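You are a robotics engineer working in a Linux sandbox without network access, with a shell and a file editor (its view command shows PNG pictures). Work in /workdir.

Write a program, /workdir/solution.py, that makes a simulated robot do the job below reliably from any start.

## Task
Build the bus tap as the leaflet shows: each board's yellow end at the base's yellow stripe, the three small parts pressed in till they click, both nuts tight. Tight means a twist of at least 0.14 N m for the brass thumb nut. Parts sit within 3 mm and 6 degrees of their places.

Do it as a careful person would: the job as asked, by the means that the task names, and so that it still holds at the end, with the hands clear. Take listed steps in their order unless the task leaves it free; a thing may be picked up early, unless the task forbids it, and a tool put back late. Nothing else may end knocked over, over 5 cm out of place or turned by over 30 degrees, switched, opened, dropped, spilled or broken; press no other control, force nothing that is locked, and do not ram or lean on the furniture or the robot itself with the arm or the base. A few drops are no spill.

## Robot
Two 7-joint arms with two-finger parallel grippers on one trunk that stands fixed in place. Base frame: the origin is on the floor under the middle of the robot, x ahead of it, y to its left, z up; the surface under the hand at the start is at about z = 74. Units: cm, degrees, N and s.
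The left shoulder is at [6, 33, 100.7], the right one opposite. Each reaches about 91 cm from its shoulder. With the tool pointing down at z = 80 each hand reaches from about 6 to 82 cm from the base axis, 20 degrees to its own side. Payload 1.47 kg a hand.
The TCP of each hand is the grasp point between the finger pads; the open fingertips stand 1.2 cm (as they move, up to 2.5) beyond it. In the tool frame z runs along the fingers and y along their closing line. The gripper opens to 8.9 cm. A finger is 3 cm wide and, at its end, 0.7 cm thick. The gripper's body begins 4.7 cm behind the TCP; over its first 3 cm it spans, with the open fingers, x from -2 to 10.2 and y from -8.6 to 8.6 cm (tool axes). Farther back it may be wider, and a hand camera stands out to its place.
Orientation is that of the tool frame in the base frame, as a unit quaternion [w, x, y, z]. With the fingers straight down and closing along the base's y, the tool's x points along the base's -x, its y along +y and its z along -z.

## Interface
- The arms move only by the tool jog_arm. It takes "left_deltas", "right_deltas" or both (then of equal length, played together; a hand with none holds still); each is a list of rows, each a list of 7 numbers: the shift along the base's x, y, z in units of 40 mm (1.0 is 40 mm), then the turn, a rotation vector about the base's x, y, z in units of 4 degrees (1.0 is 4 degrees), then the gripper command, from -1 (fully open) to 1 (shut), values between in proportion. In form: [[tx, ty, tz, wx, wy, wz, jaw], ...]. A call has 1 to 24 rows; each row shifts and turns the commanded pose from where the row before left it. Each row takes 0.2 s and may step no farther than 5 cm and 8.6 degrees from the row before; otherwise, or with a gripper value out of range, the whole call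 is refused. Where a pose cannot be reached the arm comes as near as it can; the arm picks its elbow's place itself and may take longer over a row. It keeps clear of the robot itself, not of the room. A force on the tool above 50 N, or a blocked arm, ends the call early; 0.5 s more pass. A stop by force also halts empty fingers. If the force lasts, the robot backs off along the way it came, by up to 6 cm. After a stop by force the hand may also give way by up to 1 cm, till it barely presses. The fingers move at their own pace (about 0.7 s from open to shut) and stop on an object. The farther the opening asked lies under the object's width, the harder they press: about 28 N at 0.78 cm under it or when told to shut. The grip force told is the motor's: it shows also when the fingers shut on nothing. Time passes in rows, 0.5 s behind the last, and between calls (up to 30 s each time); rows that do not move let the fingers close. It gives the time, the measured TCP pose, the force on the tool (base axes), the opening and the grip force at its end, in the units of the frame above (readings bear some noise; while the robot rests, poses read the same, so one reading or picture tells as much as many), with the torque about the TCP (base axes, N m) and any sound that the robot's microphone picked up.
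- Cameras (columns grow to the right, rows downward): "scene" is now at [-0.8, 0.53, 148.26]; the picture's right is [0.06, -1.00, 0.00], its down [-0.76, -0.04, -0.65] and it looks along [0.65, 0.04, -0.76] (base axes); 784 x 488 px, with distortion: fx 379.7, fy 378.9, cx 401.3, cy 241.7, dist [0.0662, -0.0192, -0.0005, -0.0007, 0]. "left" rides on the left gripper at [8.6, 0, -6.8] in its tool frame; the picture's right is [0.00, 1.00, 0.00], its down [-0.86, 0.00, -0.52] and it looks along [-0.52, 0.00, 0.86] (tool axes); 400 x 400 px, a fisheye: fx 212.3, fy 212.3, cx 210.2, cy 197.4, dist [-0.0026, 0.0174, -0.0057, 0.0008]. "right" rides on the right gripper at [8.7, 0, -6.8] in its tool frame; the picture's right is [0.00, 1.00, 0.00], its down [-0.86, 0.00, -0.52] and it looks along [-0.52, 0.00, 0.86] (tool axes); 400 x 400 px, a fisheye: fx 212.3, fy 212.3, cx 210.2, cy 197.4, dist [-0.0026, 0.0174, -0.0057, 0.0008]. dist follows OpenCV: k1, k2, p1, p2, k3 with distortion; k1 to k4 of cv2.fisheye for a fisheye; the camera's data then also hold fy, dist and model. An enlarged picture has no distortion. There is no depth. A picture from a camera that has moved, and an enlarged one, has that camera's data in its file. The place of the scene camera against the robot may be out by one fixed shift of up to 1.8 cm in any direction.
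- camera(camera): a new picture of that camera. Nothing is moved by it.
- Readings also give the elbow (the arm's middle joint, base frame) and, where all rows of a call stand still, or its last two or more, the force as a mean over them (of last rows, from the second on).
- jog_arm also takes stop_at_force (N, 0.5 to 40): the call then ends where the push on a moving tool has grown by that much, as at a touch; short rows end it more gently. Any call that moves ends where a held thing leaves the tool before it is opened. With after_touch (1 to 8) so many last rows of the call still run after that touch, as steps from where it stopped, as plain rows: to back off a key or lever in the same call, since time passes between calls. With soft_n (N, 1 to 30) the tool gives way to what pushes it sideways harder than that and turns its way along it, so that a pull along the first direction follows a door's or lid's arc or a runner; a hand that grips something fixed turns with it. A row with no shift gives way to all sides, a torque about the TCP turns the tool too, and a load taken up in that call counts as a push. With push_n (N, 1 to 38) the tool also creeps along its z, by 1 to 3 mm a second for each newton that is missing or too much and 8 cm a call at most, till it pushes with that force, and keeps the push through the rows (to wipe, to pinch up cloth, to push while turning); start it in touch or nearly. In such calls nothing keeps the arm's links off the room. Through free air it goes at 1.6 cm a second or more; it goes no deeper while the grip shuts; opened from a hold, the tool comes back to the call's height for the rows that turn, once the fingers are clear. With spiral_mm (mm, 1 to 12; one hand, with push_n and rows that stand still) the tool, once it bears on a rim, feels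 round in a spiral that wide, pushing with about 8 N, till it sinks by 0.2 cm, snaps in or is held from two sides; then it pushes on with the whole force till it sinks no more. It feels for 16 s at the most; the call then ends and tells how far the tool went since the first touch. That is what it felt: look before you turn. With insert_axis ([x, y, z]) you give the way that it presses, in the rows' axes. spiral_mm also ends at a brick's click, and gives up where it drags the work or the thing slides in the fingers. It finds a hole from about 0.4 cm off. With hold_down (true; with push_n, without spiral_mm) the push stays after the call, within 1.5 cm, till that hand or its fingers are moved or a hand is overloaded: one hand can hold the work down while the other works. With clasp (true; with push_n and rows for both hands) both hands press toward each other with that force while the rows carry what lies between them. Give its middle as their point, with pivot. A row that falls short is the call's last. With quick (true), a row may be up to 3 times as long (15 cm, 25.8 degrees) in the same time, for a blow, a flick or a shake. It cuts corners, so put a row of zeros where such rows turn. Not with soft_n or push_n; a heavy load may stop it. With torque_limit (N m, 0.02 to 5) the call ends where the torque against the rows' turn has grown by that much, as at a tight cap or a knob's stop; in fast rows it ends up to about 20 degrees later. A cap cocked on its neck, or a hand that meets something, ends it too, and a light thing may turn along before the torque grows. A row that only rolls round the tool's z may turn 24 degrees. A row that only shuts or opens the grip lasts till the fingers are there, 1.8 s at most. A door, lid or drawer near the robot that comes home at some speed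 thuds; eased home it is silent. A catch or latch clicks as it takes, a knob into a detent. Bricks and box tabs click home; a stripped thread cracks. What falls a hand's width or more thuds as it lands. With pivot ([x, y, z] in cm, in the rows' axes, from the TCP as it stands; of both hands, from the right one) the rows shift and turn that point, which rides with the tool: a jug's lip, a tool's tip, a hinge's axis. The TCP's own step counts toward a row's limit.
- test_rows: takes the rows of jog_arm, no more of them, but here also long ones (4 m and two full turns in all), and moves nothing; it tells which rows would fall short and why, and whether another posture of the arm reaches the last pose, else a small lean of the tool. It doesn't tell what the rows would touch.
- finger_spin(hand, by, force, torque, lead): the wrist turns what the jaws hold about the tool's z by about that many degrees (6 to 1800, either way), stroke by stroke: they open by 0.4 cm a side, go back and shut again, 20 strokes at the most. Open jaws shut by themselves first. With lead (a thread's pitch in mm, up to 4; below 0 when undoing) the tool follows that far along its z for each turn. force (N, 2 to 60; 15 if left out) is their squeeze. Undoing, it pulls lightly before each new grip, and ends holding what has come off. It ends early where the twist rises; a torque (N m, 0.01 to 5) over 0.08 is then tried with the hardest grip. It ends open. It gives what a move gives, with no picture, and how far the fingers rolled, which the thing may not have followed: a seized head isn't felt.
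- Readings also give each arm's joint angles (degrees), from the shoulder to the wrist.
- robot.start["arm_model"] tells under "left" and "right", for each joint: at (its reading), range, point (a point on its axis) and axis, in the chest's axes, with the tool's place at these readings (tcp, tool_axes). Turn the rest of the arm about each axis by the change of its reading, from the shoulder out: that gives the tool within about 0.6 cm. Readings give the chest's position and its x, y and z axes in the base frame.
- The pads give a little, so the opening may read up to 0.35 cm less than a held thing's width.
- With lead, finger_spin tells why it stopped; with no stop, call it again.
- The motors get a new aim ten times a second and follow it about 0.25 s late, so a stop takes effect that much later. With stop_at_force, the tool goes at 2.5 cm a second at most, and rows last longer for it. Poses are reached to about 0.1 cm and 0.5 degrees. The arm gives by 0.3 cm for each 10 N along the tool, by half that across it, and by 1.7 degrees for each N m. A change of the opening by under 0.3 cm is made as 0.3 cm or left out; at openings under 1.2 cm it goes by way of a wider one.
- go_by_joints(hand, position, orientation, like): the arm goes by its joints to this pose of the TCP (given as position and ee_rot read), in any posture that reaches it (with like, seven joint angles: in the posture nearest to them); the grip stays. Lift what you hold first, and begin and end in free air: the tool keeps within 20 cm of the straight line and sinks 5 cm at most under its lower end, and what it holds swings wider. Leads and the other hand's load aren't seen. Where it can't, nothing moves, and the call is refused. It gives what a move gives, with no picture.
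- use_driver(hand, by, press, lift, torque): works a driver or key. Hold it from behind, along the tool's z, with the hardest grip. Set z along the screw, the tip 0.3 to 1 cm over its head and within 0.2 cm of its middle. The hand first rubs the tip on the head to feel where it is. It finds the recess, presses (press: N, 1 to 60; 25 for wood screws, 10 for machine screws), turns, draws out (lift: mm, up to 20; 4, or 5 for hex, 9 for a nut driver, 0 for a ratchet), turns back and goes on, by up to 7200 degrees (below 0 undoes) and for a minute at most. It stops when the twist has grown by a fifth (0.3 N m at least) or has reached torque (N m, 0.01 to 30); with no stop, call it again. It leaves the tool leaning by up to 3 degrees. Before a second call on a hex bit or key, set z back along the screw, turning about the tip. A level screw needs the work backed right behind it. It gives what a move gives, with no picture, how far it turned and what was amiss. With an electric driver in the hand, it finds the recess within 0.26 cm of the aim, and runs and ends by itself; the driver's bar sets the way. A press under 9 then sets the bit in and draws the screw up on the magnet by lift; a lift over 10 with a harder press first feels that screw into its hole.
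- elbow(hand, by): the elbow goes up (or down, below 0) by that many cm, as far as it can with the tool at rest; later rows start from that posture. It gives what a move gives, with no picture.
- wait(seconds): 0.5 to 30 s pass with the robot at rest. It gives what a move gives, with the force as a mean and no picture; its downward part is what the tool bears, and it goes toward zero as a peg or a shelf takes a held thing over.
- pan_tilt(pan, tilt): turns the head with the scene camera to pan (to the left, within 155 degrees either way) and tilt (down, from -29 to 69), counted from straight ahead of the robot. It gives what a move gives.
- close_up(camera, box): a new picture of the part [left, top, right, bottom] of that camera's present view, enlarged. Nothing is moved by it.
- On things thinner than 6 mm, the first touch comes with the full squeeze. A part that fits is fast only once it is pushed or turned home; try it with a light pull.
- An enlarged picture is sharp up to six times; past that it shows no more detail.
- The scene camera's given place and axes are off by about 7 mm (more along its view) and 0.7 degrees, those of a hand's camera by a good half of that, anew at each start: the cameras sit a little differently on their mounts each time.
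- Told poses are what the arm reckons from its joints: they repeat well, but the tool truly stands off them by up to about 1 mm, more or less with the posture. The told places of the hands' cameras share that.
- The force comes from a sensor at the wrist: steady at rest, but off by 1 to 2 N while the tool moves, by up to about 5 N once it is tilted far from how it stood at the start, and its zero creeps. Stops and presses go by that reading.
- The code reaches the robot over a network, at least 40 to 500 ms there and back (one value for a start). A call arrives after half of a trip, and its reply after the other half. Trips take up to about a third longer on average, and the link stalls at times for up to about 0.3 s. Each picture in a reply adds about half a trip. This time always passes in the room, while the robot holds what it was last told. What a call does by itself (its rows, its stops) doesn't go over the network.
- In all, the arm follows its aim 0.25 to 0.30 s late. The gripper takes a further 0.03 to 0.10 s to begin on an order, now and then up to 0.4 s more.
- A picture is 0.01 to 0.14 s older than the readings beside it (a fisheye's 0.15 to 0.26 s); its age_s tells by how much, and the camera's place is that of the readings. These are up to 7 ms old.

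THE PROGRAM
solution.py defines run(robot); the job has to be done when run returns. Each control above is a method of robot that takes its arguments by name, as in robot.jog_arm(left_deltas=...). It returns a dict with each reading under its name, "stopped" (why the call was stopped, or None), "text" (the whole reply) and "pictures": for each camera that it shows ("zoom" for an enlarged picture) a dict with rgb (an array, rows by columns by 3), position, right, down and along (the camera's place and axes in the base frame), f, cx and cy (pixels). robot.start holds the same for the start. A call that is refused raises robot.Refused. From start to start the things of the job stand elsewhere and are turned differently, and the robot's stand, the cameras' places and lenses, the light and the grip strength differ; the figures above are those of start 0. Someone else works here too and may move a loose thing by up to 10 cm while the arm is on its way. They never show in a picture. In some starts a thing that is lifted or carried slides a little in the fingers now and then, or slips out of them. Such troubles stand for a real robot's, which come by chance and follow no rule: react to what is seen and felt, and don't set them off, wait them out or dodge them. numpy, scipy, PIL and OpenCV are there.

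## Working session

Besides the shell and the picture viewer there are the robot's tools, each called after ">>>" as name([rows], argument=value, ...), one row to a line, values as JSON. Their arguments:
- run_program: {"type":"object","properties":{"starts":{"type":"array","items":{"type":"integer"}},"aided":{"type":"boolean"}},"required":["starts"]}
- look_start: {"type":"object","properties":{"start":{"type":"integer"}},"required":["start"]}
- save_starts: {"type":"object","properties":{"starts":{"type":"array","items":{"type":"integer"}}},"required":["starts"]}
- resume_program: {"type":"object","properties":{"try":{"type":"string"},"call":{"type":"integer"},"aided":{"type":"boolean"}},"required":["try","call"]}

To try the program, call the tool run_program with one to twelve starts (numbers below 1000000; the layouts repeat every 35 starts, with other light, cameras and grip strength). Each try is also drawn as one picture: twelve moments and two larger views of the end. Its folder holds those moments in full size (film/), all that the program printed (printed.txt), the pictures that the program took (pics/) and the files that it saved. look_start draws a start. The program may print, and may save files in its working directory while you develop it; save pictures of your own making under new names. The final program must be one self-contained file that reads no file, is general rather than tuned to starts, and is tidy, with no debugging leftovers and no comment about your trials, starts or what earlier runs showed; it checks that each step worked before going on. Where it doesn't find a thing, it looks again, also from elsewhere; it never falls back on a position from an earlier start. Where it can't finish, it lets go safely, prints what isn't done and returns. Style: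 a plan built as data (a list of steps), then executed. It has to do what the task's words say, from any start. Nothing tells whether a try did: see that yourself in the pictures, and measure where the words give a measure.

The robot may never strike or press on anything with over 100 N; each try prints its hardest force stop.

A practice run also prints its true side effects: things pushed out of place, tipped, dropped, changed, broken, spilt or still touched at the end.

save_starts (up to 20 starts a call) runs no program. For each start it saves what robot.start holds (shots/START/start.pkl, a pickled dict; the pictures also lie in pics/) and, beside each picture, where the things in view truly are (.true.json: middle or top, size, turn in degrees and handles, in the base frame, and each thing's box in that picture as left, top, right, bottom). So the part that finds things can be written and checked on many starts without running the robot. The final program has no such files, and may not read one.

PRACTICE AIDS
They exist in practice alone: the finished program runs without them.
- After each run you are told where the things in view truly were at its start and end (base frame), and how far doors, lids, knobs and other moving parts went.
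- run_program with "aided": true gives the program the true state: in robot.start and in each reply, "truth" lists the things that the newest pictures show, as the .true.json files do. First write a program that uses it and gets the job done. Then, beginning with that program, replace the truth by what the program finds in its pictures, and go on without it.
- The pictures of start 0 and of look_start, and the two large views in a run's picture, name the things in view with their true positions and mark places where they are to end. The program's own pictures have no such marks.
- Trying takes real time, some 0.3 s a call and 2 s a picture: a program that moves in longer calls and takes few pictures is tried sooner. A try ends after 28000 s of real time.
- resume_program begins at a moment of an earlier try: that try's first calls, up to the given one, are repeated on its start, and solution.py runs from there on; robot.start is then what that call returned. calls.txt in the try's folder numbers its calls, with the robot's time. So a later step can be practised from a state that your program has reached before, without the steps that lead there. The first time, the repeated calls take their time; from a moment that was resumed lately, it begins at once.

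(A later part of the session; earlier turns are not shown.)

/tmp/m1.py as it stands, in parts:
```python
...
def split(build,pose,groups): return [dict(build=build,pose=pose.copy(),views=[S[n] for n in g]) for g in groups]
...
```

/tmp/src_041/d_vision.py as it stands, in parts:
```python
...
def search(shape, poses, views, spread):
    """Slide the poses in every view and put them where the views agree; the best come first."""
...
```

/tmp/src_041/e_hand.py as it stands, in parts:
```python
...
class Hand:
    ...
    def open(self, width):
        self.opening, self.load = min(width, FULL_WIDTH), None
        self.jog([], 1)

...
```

```bash
cd /workdir; grep -A6 "the nut is not tight" runs/041_start367/log.txt | tail -4 | cut -c1-250; grep -A3 "^\[785" runs/041_start367/log.txt | cut -c1-250;  python3 - <<'E'
import re,glob
for f in sorted(glob.glob('/workdir/runs/0[34]*/log.txt')):
    picked=None; base=None
    for l in open(f):
        m=re.match(r'\[(\d+) t(\d+)',l)
        if not m: continue
        if ' picked ' in l: picked=int(m.group(2))
        if 'calibration' in l: base=l.split('] [')[-1].split(']/')[0]
        if 'left the tool' in l and 'jog_arm' in l and '!!' not in l or 'held thing le' in l and '!!' not in l:
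            pos=re.search(r'\} (\[[^\]]*\])',l).group(1); row=re.search(r'row (\d+)',l).group(1)
            print(f.split('/')[3],'t',m.group(2),'since pick',int(m.group(2))-picked,pos,'row',row,'base',base,'feel' if 'stop_at' in l else '')
E
```

```text
[785 t1520 r3228]      finger_spin right {'by': 1080, 'force': 15, 'torque': 0.07} [48.12, -9.22, 83.91] F [0.2, 1.2, 0.7] T [-0.22, 0.06, -0.01] w 3.11 the twist at the wrist rose to the torque asked for  ['fingers rolled: 1.0']
[787 t1535 r3282]      finger_spin right {'by': 45, 'force': 60, 'torque': 0.2} [48.1, -9.22, 83.5] F [0.4, 0.7, 0.6] T [-0.13, 0.08, -0.01] w 3.11 the twist at the wrist rose to the torque asked for  ['fingers rolled: 1.0']
[788 t1548 r3332]      finger_spin right {'by': 45, 'force': 60, 'torque': 0.2} [48.11, -9.23, 83.49] F [1.1, 1.1, 0.5] T [-0.19, 0.19, -0.01] w 3.11 the twist at the wrist rose to the torque asked for  ['fingers rolled: 1.0']
[792 t1552 r3340]   track 792 far [ 0.15 -0.01] -0.13 [1. 1.] 
[785 t1520 r3228]      finger_spin right {'by': 1080, 'force': 15, 'torque': 0.07} [48.12, -9.22, 83.91] F [0.2, 1.2, 0.7] T [-0.22, 0.06, -0.01] w 3.11 the twist at the wrist rose to the torque asked for  ['fingers rolled: 1.0']
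[787 t1535 r3282]      finger_spin right {'by': 45, 'force': 60, 'torque': 0.2} [48.1, -9.22, 83.5] F [0.4, 0.7, 0.6] T [-0.13, 0.08, -0.01] w 3.11 the twist at the wrist rose to the torque asked for  ['fingers rolled: 1.0']
[788 t1548 r3332]      finger_spin right {'by': 45, 'force': 60, 'torque': 0.2} [48.11, -9.23, 83.49] F [1.1, 1.1, 0.5] T [-0.19, 0.19, -0.01] w 3.11 the twist at the wrist rose to the torque asked for  ['fingers rolled: 1.0']
[792 t1552 r3340]   track 792 far [ 0.15 -0.01] -0.13 [1. 1.] 
030_start0 t 290 since pick 3 [42.11, -13.49, 88.14] row 14 base 53.56  8.82 75.05 
030_start0 t 394 since pick 3 [50.67, 0.32, 87.77] row 13 base 53.56  8.82 75.05 
030_start0 t 969 since pick 3 [49.61, 23.1, 87.09] row 14 base 53.56  8.82 75.05 
030_start0 t 1086 since pick 10 [43.41, 25.63, 84.36] row 7 base 53.56  8.82 75.05 feel
030_start0 t 1398 since pick 2 [44.71, -7.32, 87.79] row 6 base 53.56  8.82 75.05 
030_start2 t 660 since pick 2 [45.96, -14.18, 88.02] row 7 base 58.5   9.06 75.2  
030_start4 t 255 since pick 76 [72.62, -15.01, 80.04] row 4 base 59.37 10.81 75.27 
031_start53 t 403 since pick 3 [54.52, 9.12, 87.84] row 11 base 53.28 -3.5  75.19 
031_start56 t 437 since pick 2 [61.16, 18.08, 87.63] row 7 base 55.71 -3.86 75.07 
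032_start73 t 111 since pick 3 [64.83, 24.62, 87.48] row 12 base 59.19  5.86 75.22 
032_start73 t 343 since pick 1 [43.36, 31.76, 87.35] row 4 base 59.19  5.86 75.22 
032_start73 t 1103 since pick 4 [54.66, -17.09, 87.7] row 18 base 59.19  5.86 75.22 
032_start91 t 1290 since pick 4 [53.31, -14.2, 88.03] row 12 base 55.67 -3.96 75.11 
033_start117 t 744 since pick 2 [53.54, -7.06, 88.18] row 8 base 54.59 -0.1  75.22 
033_start125 t 113 since pick 6 [46.79, 8.84, 85.87] row 5 base 46.96  8.91 75.07 feel
033_start125 t 263 since pick 5 [46.89, -31.54, 87.94] row 24 base 46.96  8.91 75.07 
033_start128 t 219 since pick 4 [52.92, 3.92, 88.12] row 15 base 59.79  9.91 75.32 
033_start128 t 549 since pick 6 [42.11, -20.97, 82.92] row 10 base 59.79  9.91 75.32 feel
034_start27 t 110 since pick 5 [38.96, 21.72, 87.3] row 20 base 51.09  6.59 75.2  
034_start28 t 127 since pick 4 [44.54, -2.36, 88.32] row 14 base 59.79  5.02 75.11 
035_start27 t 216 since pick 95 [63.24, 3.73, 77.09] row 1 base 51.09  6.59 75.26 
035_start28 t 174 since pick 2 [40.71, -4.67, 80.13] row 1 base 59.78  5.01 75.13 
036_start19 t 126 since pick 5 [44.11, -33.06, 88.05] row 23 base  56.81 -14.33  75.22 
036_start32 t 228 since pick 2 [44.16, 20.54, 87.39] row 8 base 60.85  5.2  75.29 
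037_start28 t 238 since pick 2 [42.06, 32.94, 87.42] row 5 base 59.79  5.01 75.13 
038_start210 t 1246 since pick 3 [62.6, 25.72, 87.94] row 7 base 53.48  8.78 75.17 
038_start230 t 692 since pick 2 [60.7, 25.92, 87.64] row 6 base 47.04  8.78 75.11 
038_start230 t 1444 since pick 3 [68.25, 10.29, 87.21] row 7 base 47.04  8.78 75.11 
038_start230 t 1646 since pick 9 [45.09, 25.0, 78.58] row 19 base 47.04  8.78 75.11 feel
038_start242 t 693 since pick 3 [48.03, -25.5, 87.95] row 11 base 60.85  5.32 75.18 
039_start321 t 1027 since pick 2 [60.6, 9.16, 87.46] row 9 base 50.51  8.49 75.07 
039_start323 t 219 since pick 4 [55.54, -0.77, 88.09] row 17 base 56.07  4.15 75.21 
039_start326 t 102 since pick 5 [59.68, 15.03, 85.58] row 5 base 59.77 14.91 75.23 feel
039_start326 t 431 since pick 3 [63.62, 31.59, 87.78] row 8 base 59.77 14.91 75.23 
039_start326 t 1218 since pick 3 [53.86, -7.34, 87.9] row 13 base 59.77 14.91 75.23 
039_start326 t 1764 since pick 88 [47.64, 33.36, 87.31] row 21 base 59.77 14.91 75.23 
040_start318 t 551 since pick 3 [50.01, 0.05, 101.98] row 13 base 59.34  6.02 75.27 
040_start318 t 759 since pick 53 [50.92, 38.99, 87.71] row 6 base 59.34  6.02 75.27 
041_start374 t 458 since pick 52 [59.29, 27.31, 81.02] row 4 base 50.45 -7.33 75.3  
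041_start374 t 895 since pick 1 [63.34, -5.29, 80.6] row 1 base 50.45 -7.33 75.3  
041_start375 t 777 since pick 3 [48.3, -12.23, 87.6] row 16 base 54.73  9.97 75.25 
```

```bash
cd /workdir; ls; ls dev; wc -l src/*.py; cat dev/make.sh; cat dev/over.py
```

```text
dev
pics
runs
shots
solution.py
src
start0
bench.py
flip.py
geo.py
grid.py
lib0.py
lib1.py
lint.py
make.sh
mkflip.py
off.py
over.py
rebench.py
rec.py
replan.py
sub.py
survey_tail.py
t1.py
t2.py
tr_tail.py
trace.py
    93 src/a_geometry.py
   128 src/b_shape.py
   208 src/c_parts.py
   411 src/d_vision.py
   288 src/e_hand.py
   211 src/f_table.py
   162 src/g_grips.py
   566 src/h_job.py
  2067 total
#!/bin/bash
# usage: make.sh [limit]   (dev build with trace) ; make.sh final
cd /workdir
if [ "$1" = final ]; then cat src/[a-z]_*.py > solution.py; else (cat src/[a-z]_*.py dev/trace.py; echo "LIMIT = ${1:-0}"; echo "ATTEMPTS = ${2:-6}") > solution.py; fi
python3 -c "import ast;ast.parse(open('solution.py').read())" && wc -l solution.py

def _run(robot):
    b = Builder(robot); b.find_base()
    for board in BOARDS:
        def flip():
            b.free_hands(); b.survey(); _say('===== flip', board.name)
            hand, _ = b.fetch(Step(Builder.stack, board, (0, 0, 4.5)))
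            _say('handing'); b.hand_over(hand, UNDERSIDES[board])
            for h in b.hands: _say(h.side, h.pose[:3,3], h.width, h.read('contact_force'))
            b.free_hands()
        print('flipped', board.name, persevere(flip))
    b.finish(); b.survey()
    for board in BOARDS:
        def back():
            b.free_hands(); b.survey(); _say('===== back', board.name)
            print(b.turn_over(board)); b.free_hands()
        print('back', board.name, persevere(back))
    b.finish(); b.survey()
_wrap(Hand, 'feel', lambda r, m, h, goal, *a, **k: _say('    feel', h.side, r, apply(inverse(goal), h.pose[:3,3]), h.read('contact_force')))
_wrap(Hand, 'shut', lambda r, m, h: _say('    shut', h.side, h.read('width'), h.read('contact_force'), h.read('wrist_torque')))
```

```bash
cd /workdir; cat src/h_job.py
```

```text
# ---------------------------------------------------------------- finding things

TABLE = 74.0
CALIBRATION_VIEWS = ((110, 28, 0), (30, -25, 0), (290, 10, -22), (200, 0, 22))      # yaw, pitch, roll
SWEEP = list(itertools.product((72, 48), (-4, -28, 22, 44)))                        # where the hands look again


class Bench:
    """The robot at its table: it looks about, and keeps what is known of the table and the assembly."""

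    def __init__(self, robot):
        self.hands = [Hand(robot, side) for side in ("left", "right")]
        self.head = Head(robot)
        self.table, self.base, self.fitted = TABLE, None, []
        self.overview = self.space = None
        self.shunned = []             # tool poses that led to trouble
        self.mirages = []             # kinds and places that a hand's look did not bear out

    def assembly(self, without=None):
        """The base with what is fitted to it, in its own frame."""
        parts = [(BASE, np.eye(4)), *self.fitted]
        return sum((kind.shape.moved(pose) for kind, pose in parts if kind is not without), Shape())

    def work(self):
        return Kind("base", self.assembly(), "yellow")

    def map_space(self, kind=None, pose=None):
        """Map what is in the hands' way, leaving out the part that is to be taken."""
        self.overview.correction = self.head.correction
        work = None if self.base is None else self.assembly().moved(self.base)
        wanted = self.overview.silhouette(kind.shape, pose, 0.6) if kind else None
        self.space = Space(self.overview, self.table, self.shunned, work, wanted)

    def park(self, hand):
        if self.space and hand.away and not self.space.travel(hand, hand.home):
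            hand.go(self.space.lifted(hand, hand.pose))
        hand.go_home()

    def make_way(self, but=None):
        for hand in self.hands:
            if hand is not but and hand.away:
                self.park(hand)

    def move(self, hand, goal):
        """Bring a hand to or over the goal, with the other one out of its way."""
        self.make_way(but=hand)
        if not self.space.travel(hand, goal):
            self.park(hand)
            if not self.space.travel(hand, goal):
                self.shunned.append(goal)
                raise Trouble(f"the {hand.side} hand finds no way to where it should go")

    def survey(self):
        for hand in self.hands:
            self.park(hand)
        self.overview = self.head.look(WORK_AREA, self.table)
        self.map_space()

    def view_of(self, point, radius, slant, hands=None, unlike=None):
        """A hand looks at a point; returns the hand and the view, which are None if no hand gets there."""
        best = self.space.viewpoint(hands or self.hands, point, max(20, 2.4 * radius), slant, unlike)
        if not best:
            return None, None
        _, hand, pose = best
        self.move(hand, pose)
        return hand, hand.look(point, radius)

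    def past_work(self, view, without=None):
        """The view, knowing that the assembly is in the way."""
        return view if self.base is None else view.past(self.assembly(without).moved(self.base))

    def buried(self, pose):
        """Whether a part at this pose would lie inside the assembly."""
        return self.base is not None and self.assembly().moved(self.base).tops(pose[None, :2, 3])[0] > pose[2, 3] + 0.1

    def inspect(self, kind, rough, spread=1.5):
        """Measure the kind near a rough pose from two sides; returns its pose, or None if it isn't there."""
        radius = 0.55 * kind.size + spread + 0.8
        foot = apply(rough, kind.shape.corners)[:, 2].min()
        level = foot if foot > self.table + 0.7 else self.table
        hand, first = self.view_of(rough[:3, 3], radius, 12)
        if not hand:
            return None
        score, pose = recognise(kind, [self.past_work(first)], rough[:3, 3], level, spread)
        if score < PLAUSIBLE:
            return None
        hand, second = self.view_of(pose[:3, 3], radius - spread / 2, 35, [hand], first)
        if not hand:
            return None
        views = [self.past_work(first), self.past_work(second)]
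        score, pose = recognise(kind, views, pose[:3, 3], level, 1.2)
        wrong_colour = kind is not NUT and support(kind.shape, pose, views)[1] < 0.5
        if score < CONVINCING or wrong_colour or self.buried(pose):
            return None
        return by_collar(pose, views) if kind is NUT else pose

    def seen_from_head(self, kind):
        """Where the overview may show the kind: first the places that a closer look bears out."""
        barred = leaflets(self.overview, self.table) | self.overview.silhouette(self.assembly(), self.base, -0.3)
        doubtful = []
        for rough in candidates(kind, self.overview, self.table, barred)[:14]:
            self.make_way()
            close = self.head.look(ring(*rough[:2, 3], 11, 4), rough[2, 3])
            score, pose = recognise(kind, [close], rough[:3, 3], self.table, 1.2)
            if (abs(apply(inverse(self.base), pose[:3, 3])[:2]) < [7.5, 4.5]).all():
                continue
            if score > CONVINCING and not any(other is kind and np.linalg.norm(place - pose[:3, 3]) < 3
                                              for other, place in self.mirages):
                yield pose
            else:
                doubtful.append((score, pose))
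        yield from (pose for _, pose in sorted(doubtful, key=lambda result: -result[0])[:4])

    def seen_from_hand(self, kind, point, radius, levels):
        """Where a hand's look round a point shows the kind resting at one of the levels."""
        hand, view = self.view_of(np.array(point), radius, 12)
        if not hand:
            return []
        view, barred = self.past_work(view), view.silhouette(yellow_ends(), self.base, 0.2) & (kind is NUT)
        for other, pose in self.fitted:
            if other is kind:
                barred |= view.silhouette(kind.shape, self.base @ pose, 0.1)
        results = [recognise(kind, [view], rough[:3, 3], level, 1.0) for level in levels
                   for rough in candidates(kind, view, level, barred)[:4]
                   if under(self.space.fixed, rough[:3, 3]) < self.table + BATTERY_HEIGHT + 1
                   and (level == self.table or np.linalg.norm(rough[:2, 3] - point[:2]) < radius)]
        return [pose for score, pose in sorted(results, key=lambda result: -result[0])
                if score > CONVINCING and not self.buried(pose)][:2]

    def loose_parts(self, kind, dropped):
        """The poses of the loose parts of a kind, one by one; one that was dropped may lie on the assembly.

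        Those that the fingers have missed again and again come last.
        """
        def measured(roughs, learn=False):
            for rough in roughs:
                pose = self.inspect(kind, rough)
                if pose is None:
                    self.mirages.append((kind, rough[:3, 3]))
                    continue
                if learn:
                    self.head.learn(self.overview, rough[:3, 3], pose[:3, 3])
                if sum(gap(tool, pose)[0] < 4 for tool in self.shunned) < 4:
                    yield pose
                else:
                    awkward.append(pose)

        awkward = []
        if dropped:
            deck = max([0] + [pose[2, 3] + BOARD for other, pose in self.fitted if other in BOARDS])
            levels = self.base[2, 3] + np.unique([0, deck, deck + 1.2, deck + SPACER, SHORT_POST])
            yield from measured(self.seen_from_hand(kind, apply(self.base, deck * Z), 11, levels))
        yield from measured(self.seen_from_head(kind), learn=True)
        for x, y in SWEEP:
            yield from measured(self.seen_from_hand(kind, (x, y, self.table), 16, [self.table]))
        yield from awkward

    def find_base(self):
        """Find the base, and learn from it how the cameras sit and how high the table is."""
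        self.survey()
        for rough in candidates(BASE, self.overview, self.table, leaflets(self.overview, self.table))[:2]:
            near, far = sorted(self.hands, key=lambda hand: -hand.sign * rough[1, 3])
            first = self.sight_base(near, rough)
            second = self.sight_base(far, camera_correction(first)[1]) if len(first) >= 3 else []
            if len(second) >= 3:
                height = np.mean([camera_correction(sightings)[1][2, 3] for sightings in (first, second)])
                far.correction, _ = camera_correction(second, height)
                near.correction, self.base = camera_correction(first, height)
                self.table = height - PLATE - 0.1
                self.head.learn(self.overview, rough[:3, 3], self.base[:3, 3])
                return
        raise Trouble("the base was not found")

    def sight_base(self, hand, pose):
        """Look at the base from several sides; returns the views, each with the pose that it shows."""
        sightings, doubt = [], 6.0
        for yaw, pitch, roll in CALIBRATION_VIEWS:
            middle = apply(pose, [0, 0, 2])
            attitudes = [turn(Z, hand.sign * (yaw + more)) @ DOWN @ turn(Y, share * pitch) @ turn(X, share * roll)
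                         for share in (1, -1, 0) for more in (0, -30, 30)]
            best = cheapest([(rank / 3, hand.facing(middle, 25, attitude)) for rank, attitude in enumerate(attitudes)],
                            lambda tool: self.space.effort(hand, self.space.lifted(hand, tool), hand.width))
            if not best:
                continue
            self.move(hand, best[1])
            view, starts = hand.look(middle, 7.5 + doubt), [pose]
            for spread in (doubt, 2.5):
                guesses = [shift(z=rise) @ starts[0] @ turn(Z, angle)
                           for rise in (-1.2, 0, 1.2) for angle in range(-12, 13, 3)]
                starts[:0] = [start for _, start in search(BASE.shape, guesses, [view], spread)[:3]]
            seen = best_fit(BASE.shape, starts, [view], (2, 2, 2), (5, 5, 10))
            sightings.append((view, seen))
            if merit(BASE, seen, [view]) > CERTAIN:
                pose, doubt = seen, 2.5
        return reconciled(BASE, sightings) if len(sightings) >= 3 else []

    def check_base(self):
        """Make sure from the overview that the base is where it was, else measure it anew."""
        work = self.work()
        guesses = [self.base @ turn(Z, angle) for angle in (0, -6, 6)]
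        score, seen = search(work.shape, guesses, [self.overview], 2.0)[0]
        if score > 0.5 and gap(seen, self.base)[0] < 0.8 and gap(seen, self.base)[1] < 3:
            return
        former, self.base = self.base, None
        try:
            for rough in candidates(work, self.overview, self.table, leaflets(self.overview, self.table))[:3]:
                self.base = self.inspect(work, rough)
                if self.base is not None:
                    return self.map_space()
            raise Trouble("the base was not found")
        finally:
            self.base = former if self.base is None else self.base

    def track(self, view, board=None, far=False):
        """Measure the base anew, and the board that takes a plug; returns the frame in which places count."""
        views, starts = [self.past_work(view, without=BASE)], [self.base]
        if far:
            guesses = [self.base @ turn(Z, angle) for angle in np.arange(-6, 7, 1.5)]
            starts += [start for _, start in search(BASE.shape, guesses, views, 1.2)[:3]]
        base = best_fit(BASE.shape, starts, views, (0.5, 0.5, 0.003) if far else (0.02, 0.02, 0.003),
                        (0.02, 0.02, 3 if far else 0.1), (0.2, 0.5) if far else (0.15,))
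        if far and merit(BASE, base, views) < CONVINCING and not (
                self.fitted and merit(self.work(), base, [view]) > PLAUSIBLE):
            raise Trouble("the base is no longer where it was")
        self.base = base
        if board is None:
            return base
        nominal = next(pose for kind, pose in self.fitted if kind is board)
        views = [self.past_work(view, without=board)]
        seen = best_fit(board.shape, [base @ nominal], views, (0.03, 0.03, 0.003), (0.02, 0.02, 0.5), (0.2,))
        return seen @ inverse(nominal)


# ---------------------------------------------------------------- the job

SLIDE_FORCE, SNAP_FORCE, NUT_TORQUE = 7, 24, 0.2
CLICKED, SEATED, ON_THREAD = 0.12, 0.25, 0.7        # how high over its seat the tool may stand, by touch
ATTEMPTS = 10


@dataclass
class Step:
    """An action on a part, the part's place on the base, and the board that it plugs into."""
    action: object
    kind: Kind
    place: tuple
    board: Kind = None
    begun: bool = False              # whether a hand has had the part


class Builder(Bench):
    """Fetches and fits the parts."""

    @property
    def down(self):
        return -self.base[:3, 2]

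    def approach(self, hand, tool, opening):
        """Bring the open fingers in line with a grip, a little short of it."""
        before = tool @ shift(z=-5)
        hand.open(opening)
        self.move(hand, before)
        if hand.feel(before, step=1.0):
            self.shunned.append(tool)
            raise Trouble(f"the {hand.side} hand met something on its way down")

    def pick(self, transfer, kind):
        """Take the part, after a last look at it."""
        hand, grip, start = transfer.hand, transfer.grip, transfer.start
        self.approach(hand, start @ grip.pose, grip.opening)
        view = hand.look(start[:3, 3], 0.55 * kind.size + 1.2)
        pose = best_fit(kind.shape, [start], [view], (0.2, 0.2, 0.003), (0.1, 0.1, 2), (0.25,))
        if merit(kind, pose, [view]) < PLAUSIBLE:
            self.shunned.append(start @ grip.pose)
            raise Trouble(f"the {kind.name} is no longer where it was")
        tool = (frame(start[:3, :3], pose[:3, 3]) if kind.round else pose) @ grip.pose
        hand.go(tool @ shift(z=-2.5))
        if hand.feel(tool):
            hand.go(hand.pose @ shift(z=-0.1))
        else:
            hand.settle(tool, 0.06)
        if gap(hand.pose, tool)[0] < 0.4:
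            hand.shut()
        if abs(hand.width - grip.width) > 0.35:
            self.shunned += [tool, tool @ turn(Z, 180)]
            hand.open(grip.opening)
            hand.go(hand.pose @ shift(z=-3))
            raise Trouble(f"the fingers did not get hold of the {kind.name}")
        offset = apply(inverse(hand.pose), tool[:3, 3]) * [1, 0, 1]
        hand.load = Load(kind, shift(*offset) @ inverse(grip.pose), grip.width)
        hand.jog(way(hand.pose, shift(z=2.5) @ hand.pose, step=0.7))

    def release(self, hand):
        """Open the fingers a little, and draw them back along the tool."""
        if hand.opening == 0:
            hand.open(hand.width + 0.8)
        hand.jog(way(hand.pose, hand.pose @ shift(z=-3.5), step=0.8), 1)

    def put_down(self, hand, end):
        """Set the held part down so that it rests at the end pose."""
        tool = end @ inverse(hand.load.pose)
        self.move(hand, tool)
        if not hand.feel(shift(z=0.7) @ tool):
            hand.feel(shift(z=-0.3) @ tool, force=3, step=0.1)
        self.release(hand)

    def free_hands(self):
        """Put down what a hand still holds, where there is room."""
        for hand in self.hands:
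            if hand.load:
                self.put_down(hand, Planner(self.space, [hand], hand.load.kind).refuge(hand))
            elif hand.opening == 0:
                self.release(hand)

    def hand_over(self, giver, kind):
        """The other hand takes over a board from its far side, where it shows as this kind."""
        taker = next(hand for hand in self.hands if hand is not giver)
        self.move(giver, giver.meeting)
        pose = giver.pose @ giver.load.pose @ OVER
        grip = min(grips(kind, kind.holds[:1], [Z], [0]),
                   key=lambda option: option.cost + gap(pose @ option.pose, taker.meeting)[1] / 90)
        tool, empty = pose @ grip.pose, taker
        taker.open(grip.opening)
        if not self.space.travel(taker, tool @ shift(z=-16)):
            raise Trouble("the hands can't meet")
        try:
            taker.go(tool @ shift(z=-2.5))
            taker.feel(tool)
            taker.shut()
            if abs(taker.width - grip.width) > 0.35:
                raise Trouble(f"the fingers did not get hold of the {kind.name}")
            taker.load, empty = Load(kind, inverse(taker.pose) @ pose, grip.width), giver
        finally:
            empty.open(empty.width + 1.5)
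            empty.go(empty.pose @ shift(z=-16))

    def turn_over(self, board):
        """Bring a board that lies upside down into a hand, the right way up; returns whether there was one."""
        kind = UNDERSIDES[board]
        for pose in self.loose_parts(kind, dropped=True):
            self.map_space(kind, pose)
            choices = grips(kind, kind.holds, [Z], [0])
            transfer = Planner(self.space, self.hands, kind).transfer(choices, [pose], [(0, pose)])
            if transfer:
                self.pick(transfer, kind)
                self.hand_over(transfer.hand, board)
                return True
        return False

    def fetch(self, step):
        """Get the part into a hand with the grip that fits it; returns the hand and the part's seat."""
        kind = step.kind
        goals = ways_round(kind, self.base @ shift(*step.place), Z)
        for pose in self.loose_parts(kind, dropped=step.begun):
            for moves in range(5):
                self.map_space(kind, pose)
                transfer = Planner(self.space, self.hands, kind).plan(pose, goals, moves > 0)
                if not transfer:
                    break
                self.pick(transfer, kind)
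                step.begun = True
                if transfer.final:
                    return transfer.hand, inverse(self.base) @ transfer.end
                self.put_down(transfer.hand, transfer.end)
                pose = self.inspect(kind, transfer.end)
                if pose is None:
                    raise Trouble(f"the {kind.name} did not come to rest as it should")
        if kind in BOARDS and self.turn_over(kind):
            raise Trouble(f"the {kind.name} had to be turned over first")
        raise Trouble(f"no {kind.name} was found where a hand can take it")

    def straddle(self, step, rise):
        """Put open fingers round a part that sits so high over its seat; returns hand, grip and seated tool pose."""
        hand, grip, tool = Planner(self.space, self.hands, step.kind).in_place(self.base @ shift(*step.place))
        on_base = inverse(self.base) @ tool
        self.approach(hand, tool, grip.opening)
        self.track(hand.look(apply(self.base, 3 * Z), 10), far=True)
        seated = self.base @ on_base
        hand.go(seated @ shift(z=-2.5))
        if hand.feel(seated @ shift(z=-rise)):
            self.shunned.append(tool)
            hand.go(hand.pose @ shift(z=-3))
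            raise Trouble(f"the fingers met something beside the {step.kind.name}")
        return hand, grip, seated

    def line_up(self, hand, step, seat, lift):
        """Hold the part just over its seat, by what the hand's camera shows; returns the seated tool pose."""
        load = hand.load

        def over(work, height):
            return work @ shift(z=height) @ seat @ inverse(load.pose)

        def past_load(view):
            return view.past(load.kind.shape.moved(hand.pose @ load.pose))

        self.move(hand, over(self.base, max(lift, TALL_POST - seat[2, 3]) + 2.5))
        work = self.track(past_load(hand.look(apply(self.base, 3 * Z), 9.5)), far=True)
        for _ in range(4):
            if hand.feel(over(work, lift)):
                hand.go(shift(z=0.5) @ hand.pose)
            view = hand.look(apply(hand.pose, load.pose[:3, 3]), 0.5 * load.kind.size + 3.5)
            hand.measure_load(view)
            work = self.track(past_load(view), step.board)
            distance, angle = gap(hand.pose, over(work, lift))
            if distance < 0.25 and angle < 2:
                hand.settle(over(work, lift))
                return over(work, 0)
        raise Trouble(f"the {load.kind.name} can't be lined up over its place")

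    def short_of(self, hand, seated):
        """How far the tool stands over its seated pose."""
        return (seated[:3, 3] - hand.pose[:3, 3]) @ self.down

    def slide_down(self, hand, seated, within):
        """Lower a part down the posts; returns whether it came that near to its seat."""
        for again in (False, True):
            before = np.inf
            if again:
                hand.seek(SLIDE_FORCE + 2, self.down)
            while within - 0.2 < self.short_of(hand, seated) < before - 0.15:
                before = self.short_of(hand, seated)
                hand.press(SLIDE_FORCE, self.down)
            if self.short_of(hand, seated) < within:
                return True
        return False

    def click_in(self, hand, seated):
        """Press a plug into its socket, feeling round for it if need be; returns whether it went home."""
        for enter in (hand.press, hand.seek):
            enter(SLIDE_FORCE + 2, self.down)
            if hand.press(SNAP_FORCE, self.down) or self.short_of(hand, seated) < CLICKED:
                return True
        return False

    def seating(self, step, within, hands=None):
        """How high over its place a part sits, if it is seen within that height from one of two sides; else None."""
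        kind, view = step.kind, None
        for _ in range(2):
            hand, view = self.view_of(apply(self.base, step.place), 10, 38, hands, view)
            if not hand:
                raise Trouble("no hand can get a view of the assembly")
            past_part = view.past(kind.shape.moved(self.base @ shift(*step.place)))
            seat = self.track(past_part, step.board, far=True) @ shift(*step.place)
            view = self.past_work(hand.look(seat[:3, 3], 0.55 * kind.size + 2), without=NUT)
            starts = [seat @ shift(z=rise) for rise in (0, 0.3, 0.6, 0.9)]
            pose = best_fit(kind.shape, starts, [view], (0.03, 0.03, 0.3), (2, 2, 2), (0.25,))
            error = inverse(seat) @ pose
            if (merit(kind, pose, [view]) > 0.55 and np.linalg.norm(error[:2, 3]) < 0.25
                    and angle_between(error[:3, 2], Z) < 5 and -0.6 < error[2, 3] < within):
                return max(error[2, 3], 0)
        return None

    def insert(self, step, lift, drive):
        """Fetch a part, line it up at that height and drive it home; returns the hand, which still holds it."""
        hand, seat = self.fetch(step)
        for _ in range(3):
            seated = self.line_up(hand, step, seat, lift)
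            if drive(hand, seated):
                return hand
            rise = max(0.3, lift - self.short_of(hand, seated))
            hand.jog(way(hand.pose, shift(*-rise * self.down) @ hand.pose, step=0.4), 1)
        self.shunned.append(seated)
        raise Trouble(f"the {step.kind.name} does not go into its place")

    def regrip(self, step):
        """Grip a part that sits near its seat; returns the hand, or None if the part isn't there."""
        rise = self.seating(step, 1.0)
        if rise is None:
            return None
        hand, grip, _ = self.straddle(step, rise)
        hand.shut()
        if hand.width > grip.width - 0.35:
            return hand
        self.release(hand)
        return None

    def install(self, step, lift, drive, force, within=0.3):
        """Fit a part, let go and check it; one that an earlier attempt has left near its seat is pressed home."""
        hand = self.regrip(step) if step.begun else None
        if hand:
            hand.press(force, self.down)
            within += 0.15
        else:
            hand = self.insert(step, lift, drive)
        if step.kind is NUT:
            hand.spin(720, 15, 0.07)
        else:
            hand.press(2, self.down, 5)
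        self.release(hand)
        if self.seating(step, within, [hand]) is None:
            raise Trouble(f"the {step.kind.name} is not seated")
        self.fitted.append((step.kind, shift(*step.place)))

    def stack(self, step):
        """Thread a board, a spacer or a nut onto the posts."""
        lift = TALL_POST + 0.4 + step.kind.height(Z) - step.place[2]
        within = ON_THREAD if step.kind is NUT else SEATED
        self.install(step, lift, functools.partial(self.slide_down, within=within), SLIDE_FORCE, 1.2 * within)

    def plug_in(self, step):
        self.install(step, 1.1, self.click_in, SNAP_FORCE)

    def tighten(self, step):
        """Run a nut down its post, then turn it with a fresh, deep grip till the full twist is felt twice."""
        hand, _, seated = self.straddle(step, 0.35)
        stopped = any(hand.spin(1080, 15, 0.07) for _ in range(4))
        if stopped:
            hand.feel(shift(*self.short_of(hand, seated) * self.down) @ hand.pose, step=0.1)
        tight = stopped and 2 in itertools.accumulate(hand.spin(45, 60, NUT_TORQUE) for _ in range(4))
        self.release(hand)
        if not tight or self.seating(step, 0.45, [hand]) is None:
            raise Trouble("the nut is not tight")

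    def carry_out(self, step):
        self.free_hands()
        self.survey()
        self.check_base()
        step.action(self, step)

    def finish(self):
        self.free_hands()
        for hand in self.hands:
            self.park(hand)


def plan():
    """The leaflet's steps."""
    low, middle, top = STANDOFF + np.arange(3) * (BOARD + SPACER)        # the undersides of the three boards
    plug, spacer, nut = SOCKET_TOP + 0.3, BOARD + SPACER / 2, BOARD + 0.7
    return [
        Step(Builder.stack, BLACK, (0, 0, low)),
        Step(Builder.plug_in, BLUE, (-MODULE_X, 0, low + plug), BLACK),
        Step(Builder.plug_in, RED, (MODULE_X, 0, low + plug), BLACK),
        Step(Builder.stack, BAR, (-POST_X, 0, low + spacer)),
        Step(Builder.stack, BAR, (POST_X, 0, low + spacer)),
        Step(Builder.stack, GREEN, (0, 0, middle)),
        Step(Builder.plug_in, PURPLE, (PURPLE_X, 0, middle + plug), GREEN),
        Step(Builder.stack, BAR, (-POST_X, 0, middle + spacer)),
        Step(Builder.stack, BAR, (POST_X, 0, middle + spacer)),
        Step(Builder.stack, BROWN, (0, 0, top)),
        Step(Builder.stack, NUT, (POST_X, POST_Y, top + nut)),
        Step(Builder.stack, NUT, (-POST_X, -POST_Y, top + nut)),
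        Step(Builder.tighten, NUT, (POST_X, POST_Y, top + nut)),
        Step(Builder.tighten, NUT, (-POST_X, -POST_Y, top + nut)),
    ]


def persevere(action, *arguments):
    """Try an action till it works; returns whether it did."""
    for _ in range(ATTEMPTS):
        try:
            action(*arguments)
            return True
        except Exception as trouble:
            print(f"Trouble: {trouble}.")
    return False


def run(robot):
    builder, steps = Builder(robot), plan()
    if persevere(builder.find_base):
        while steps and persevere(builder.carry_out, steps[0]):
            steps.pop(0)
    persevere(builder.finish)
    missing = ", ".join(f"{step.action.__name__.replace('_', ' ')} ({step.kind.name})" for step in steps)
    print(f"Not done: {missing}." if steps else "The bus tap is built.")
```

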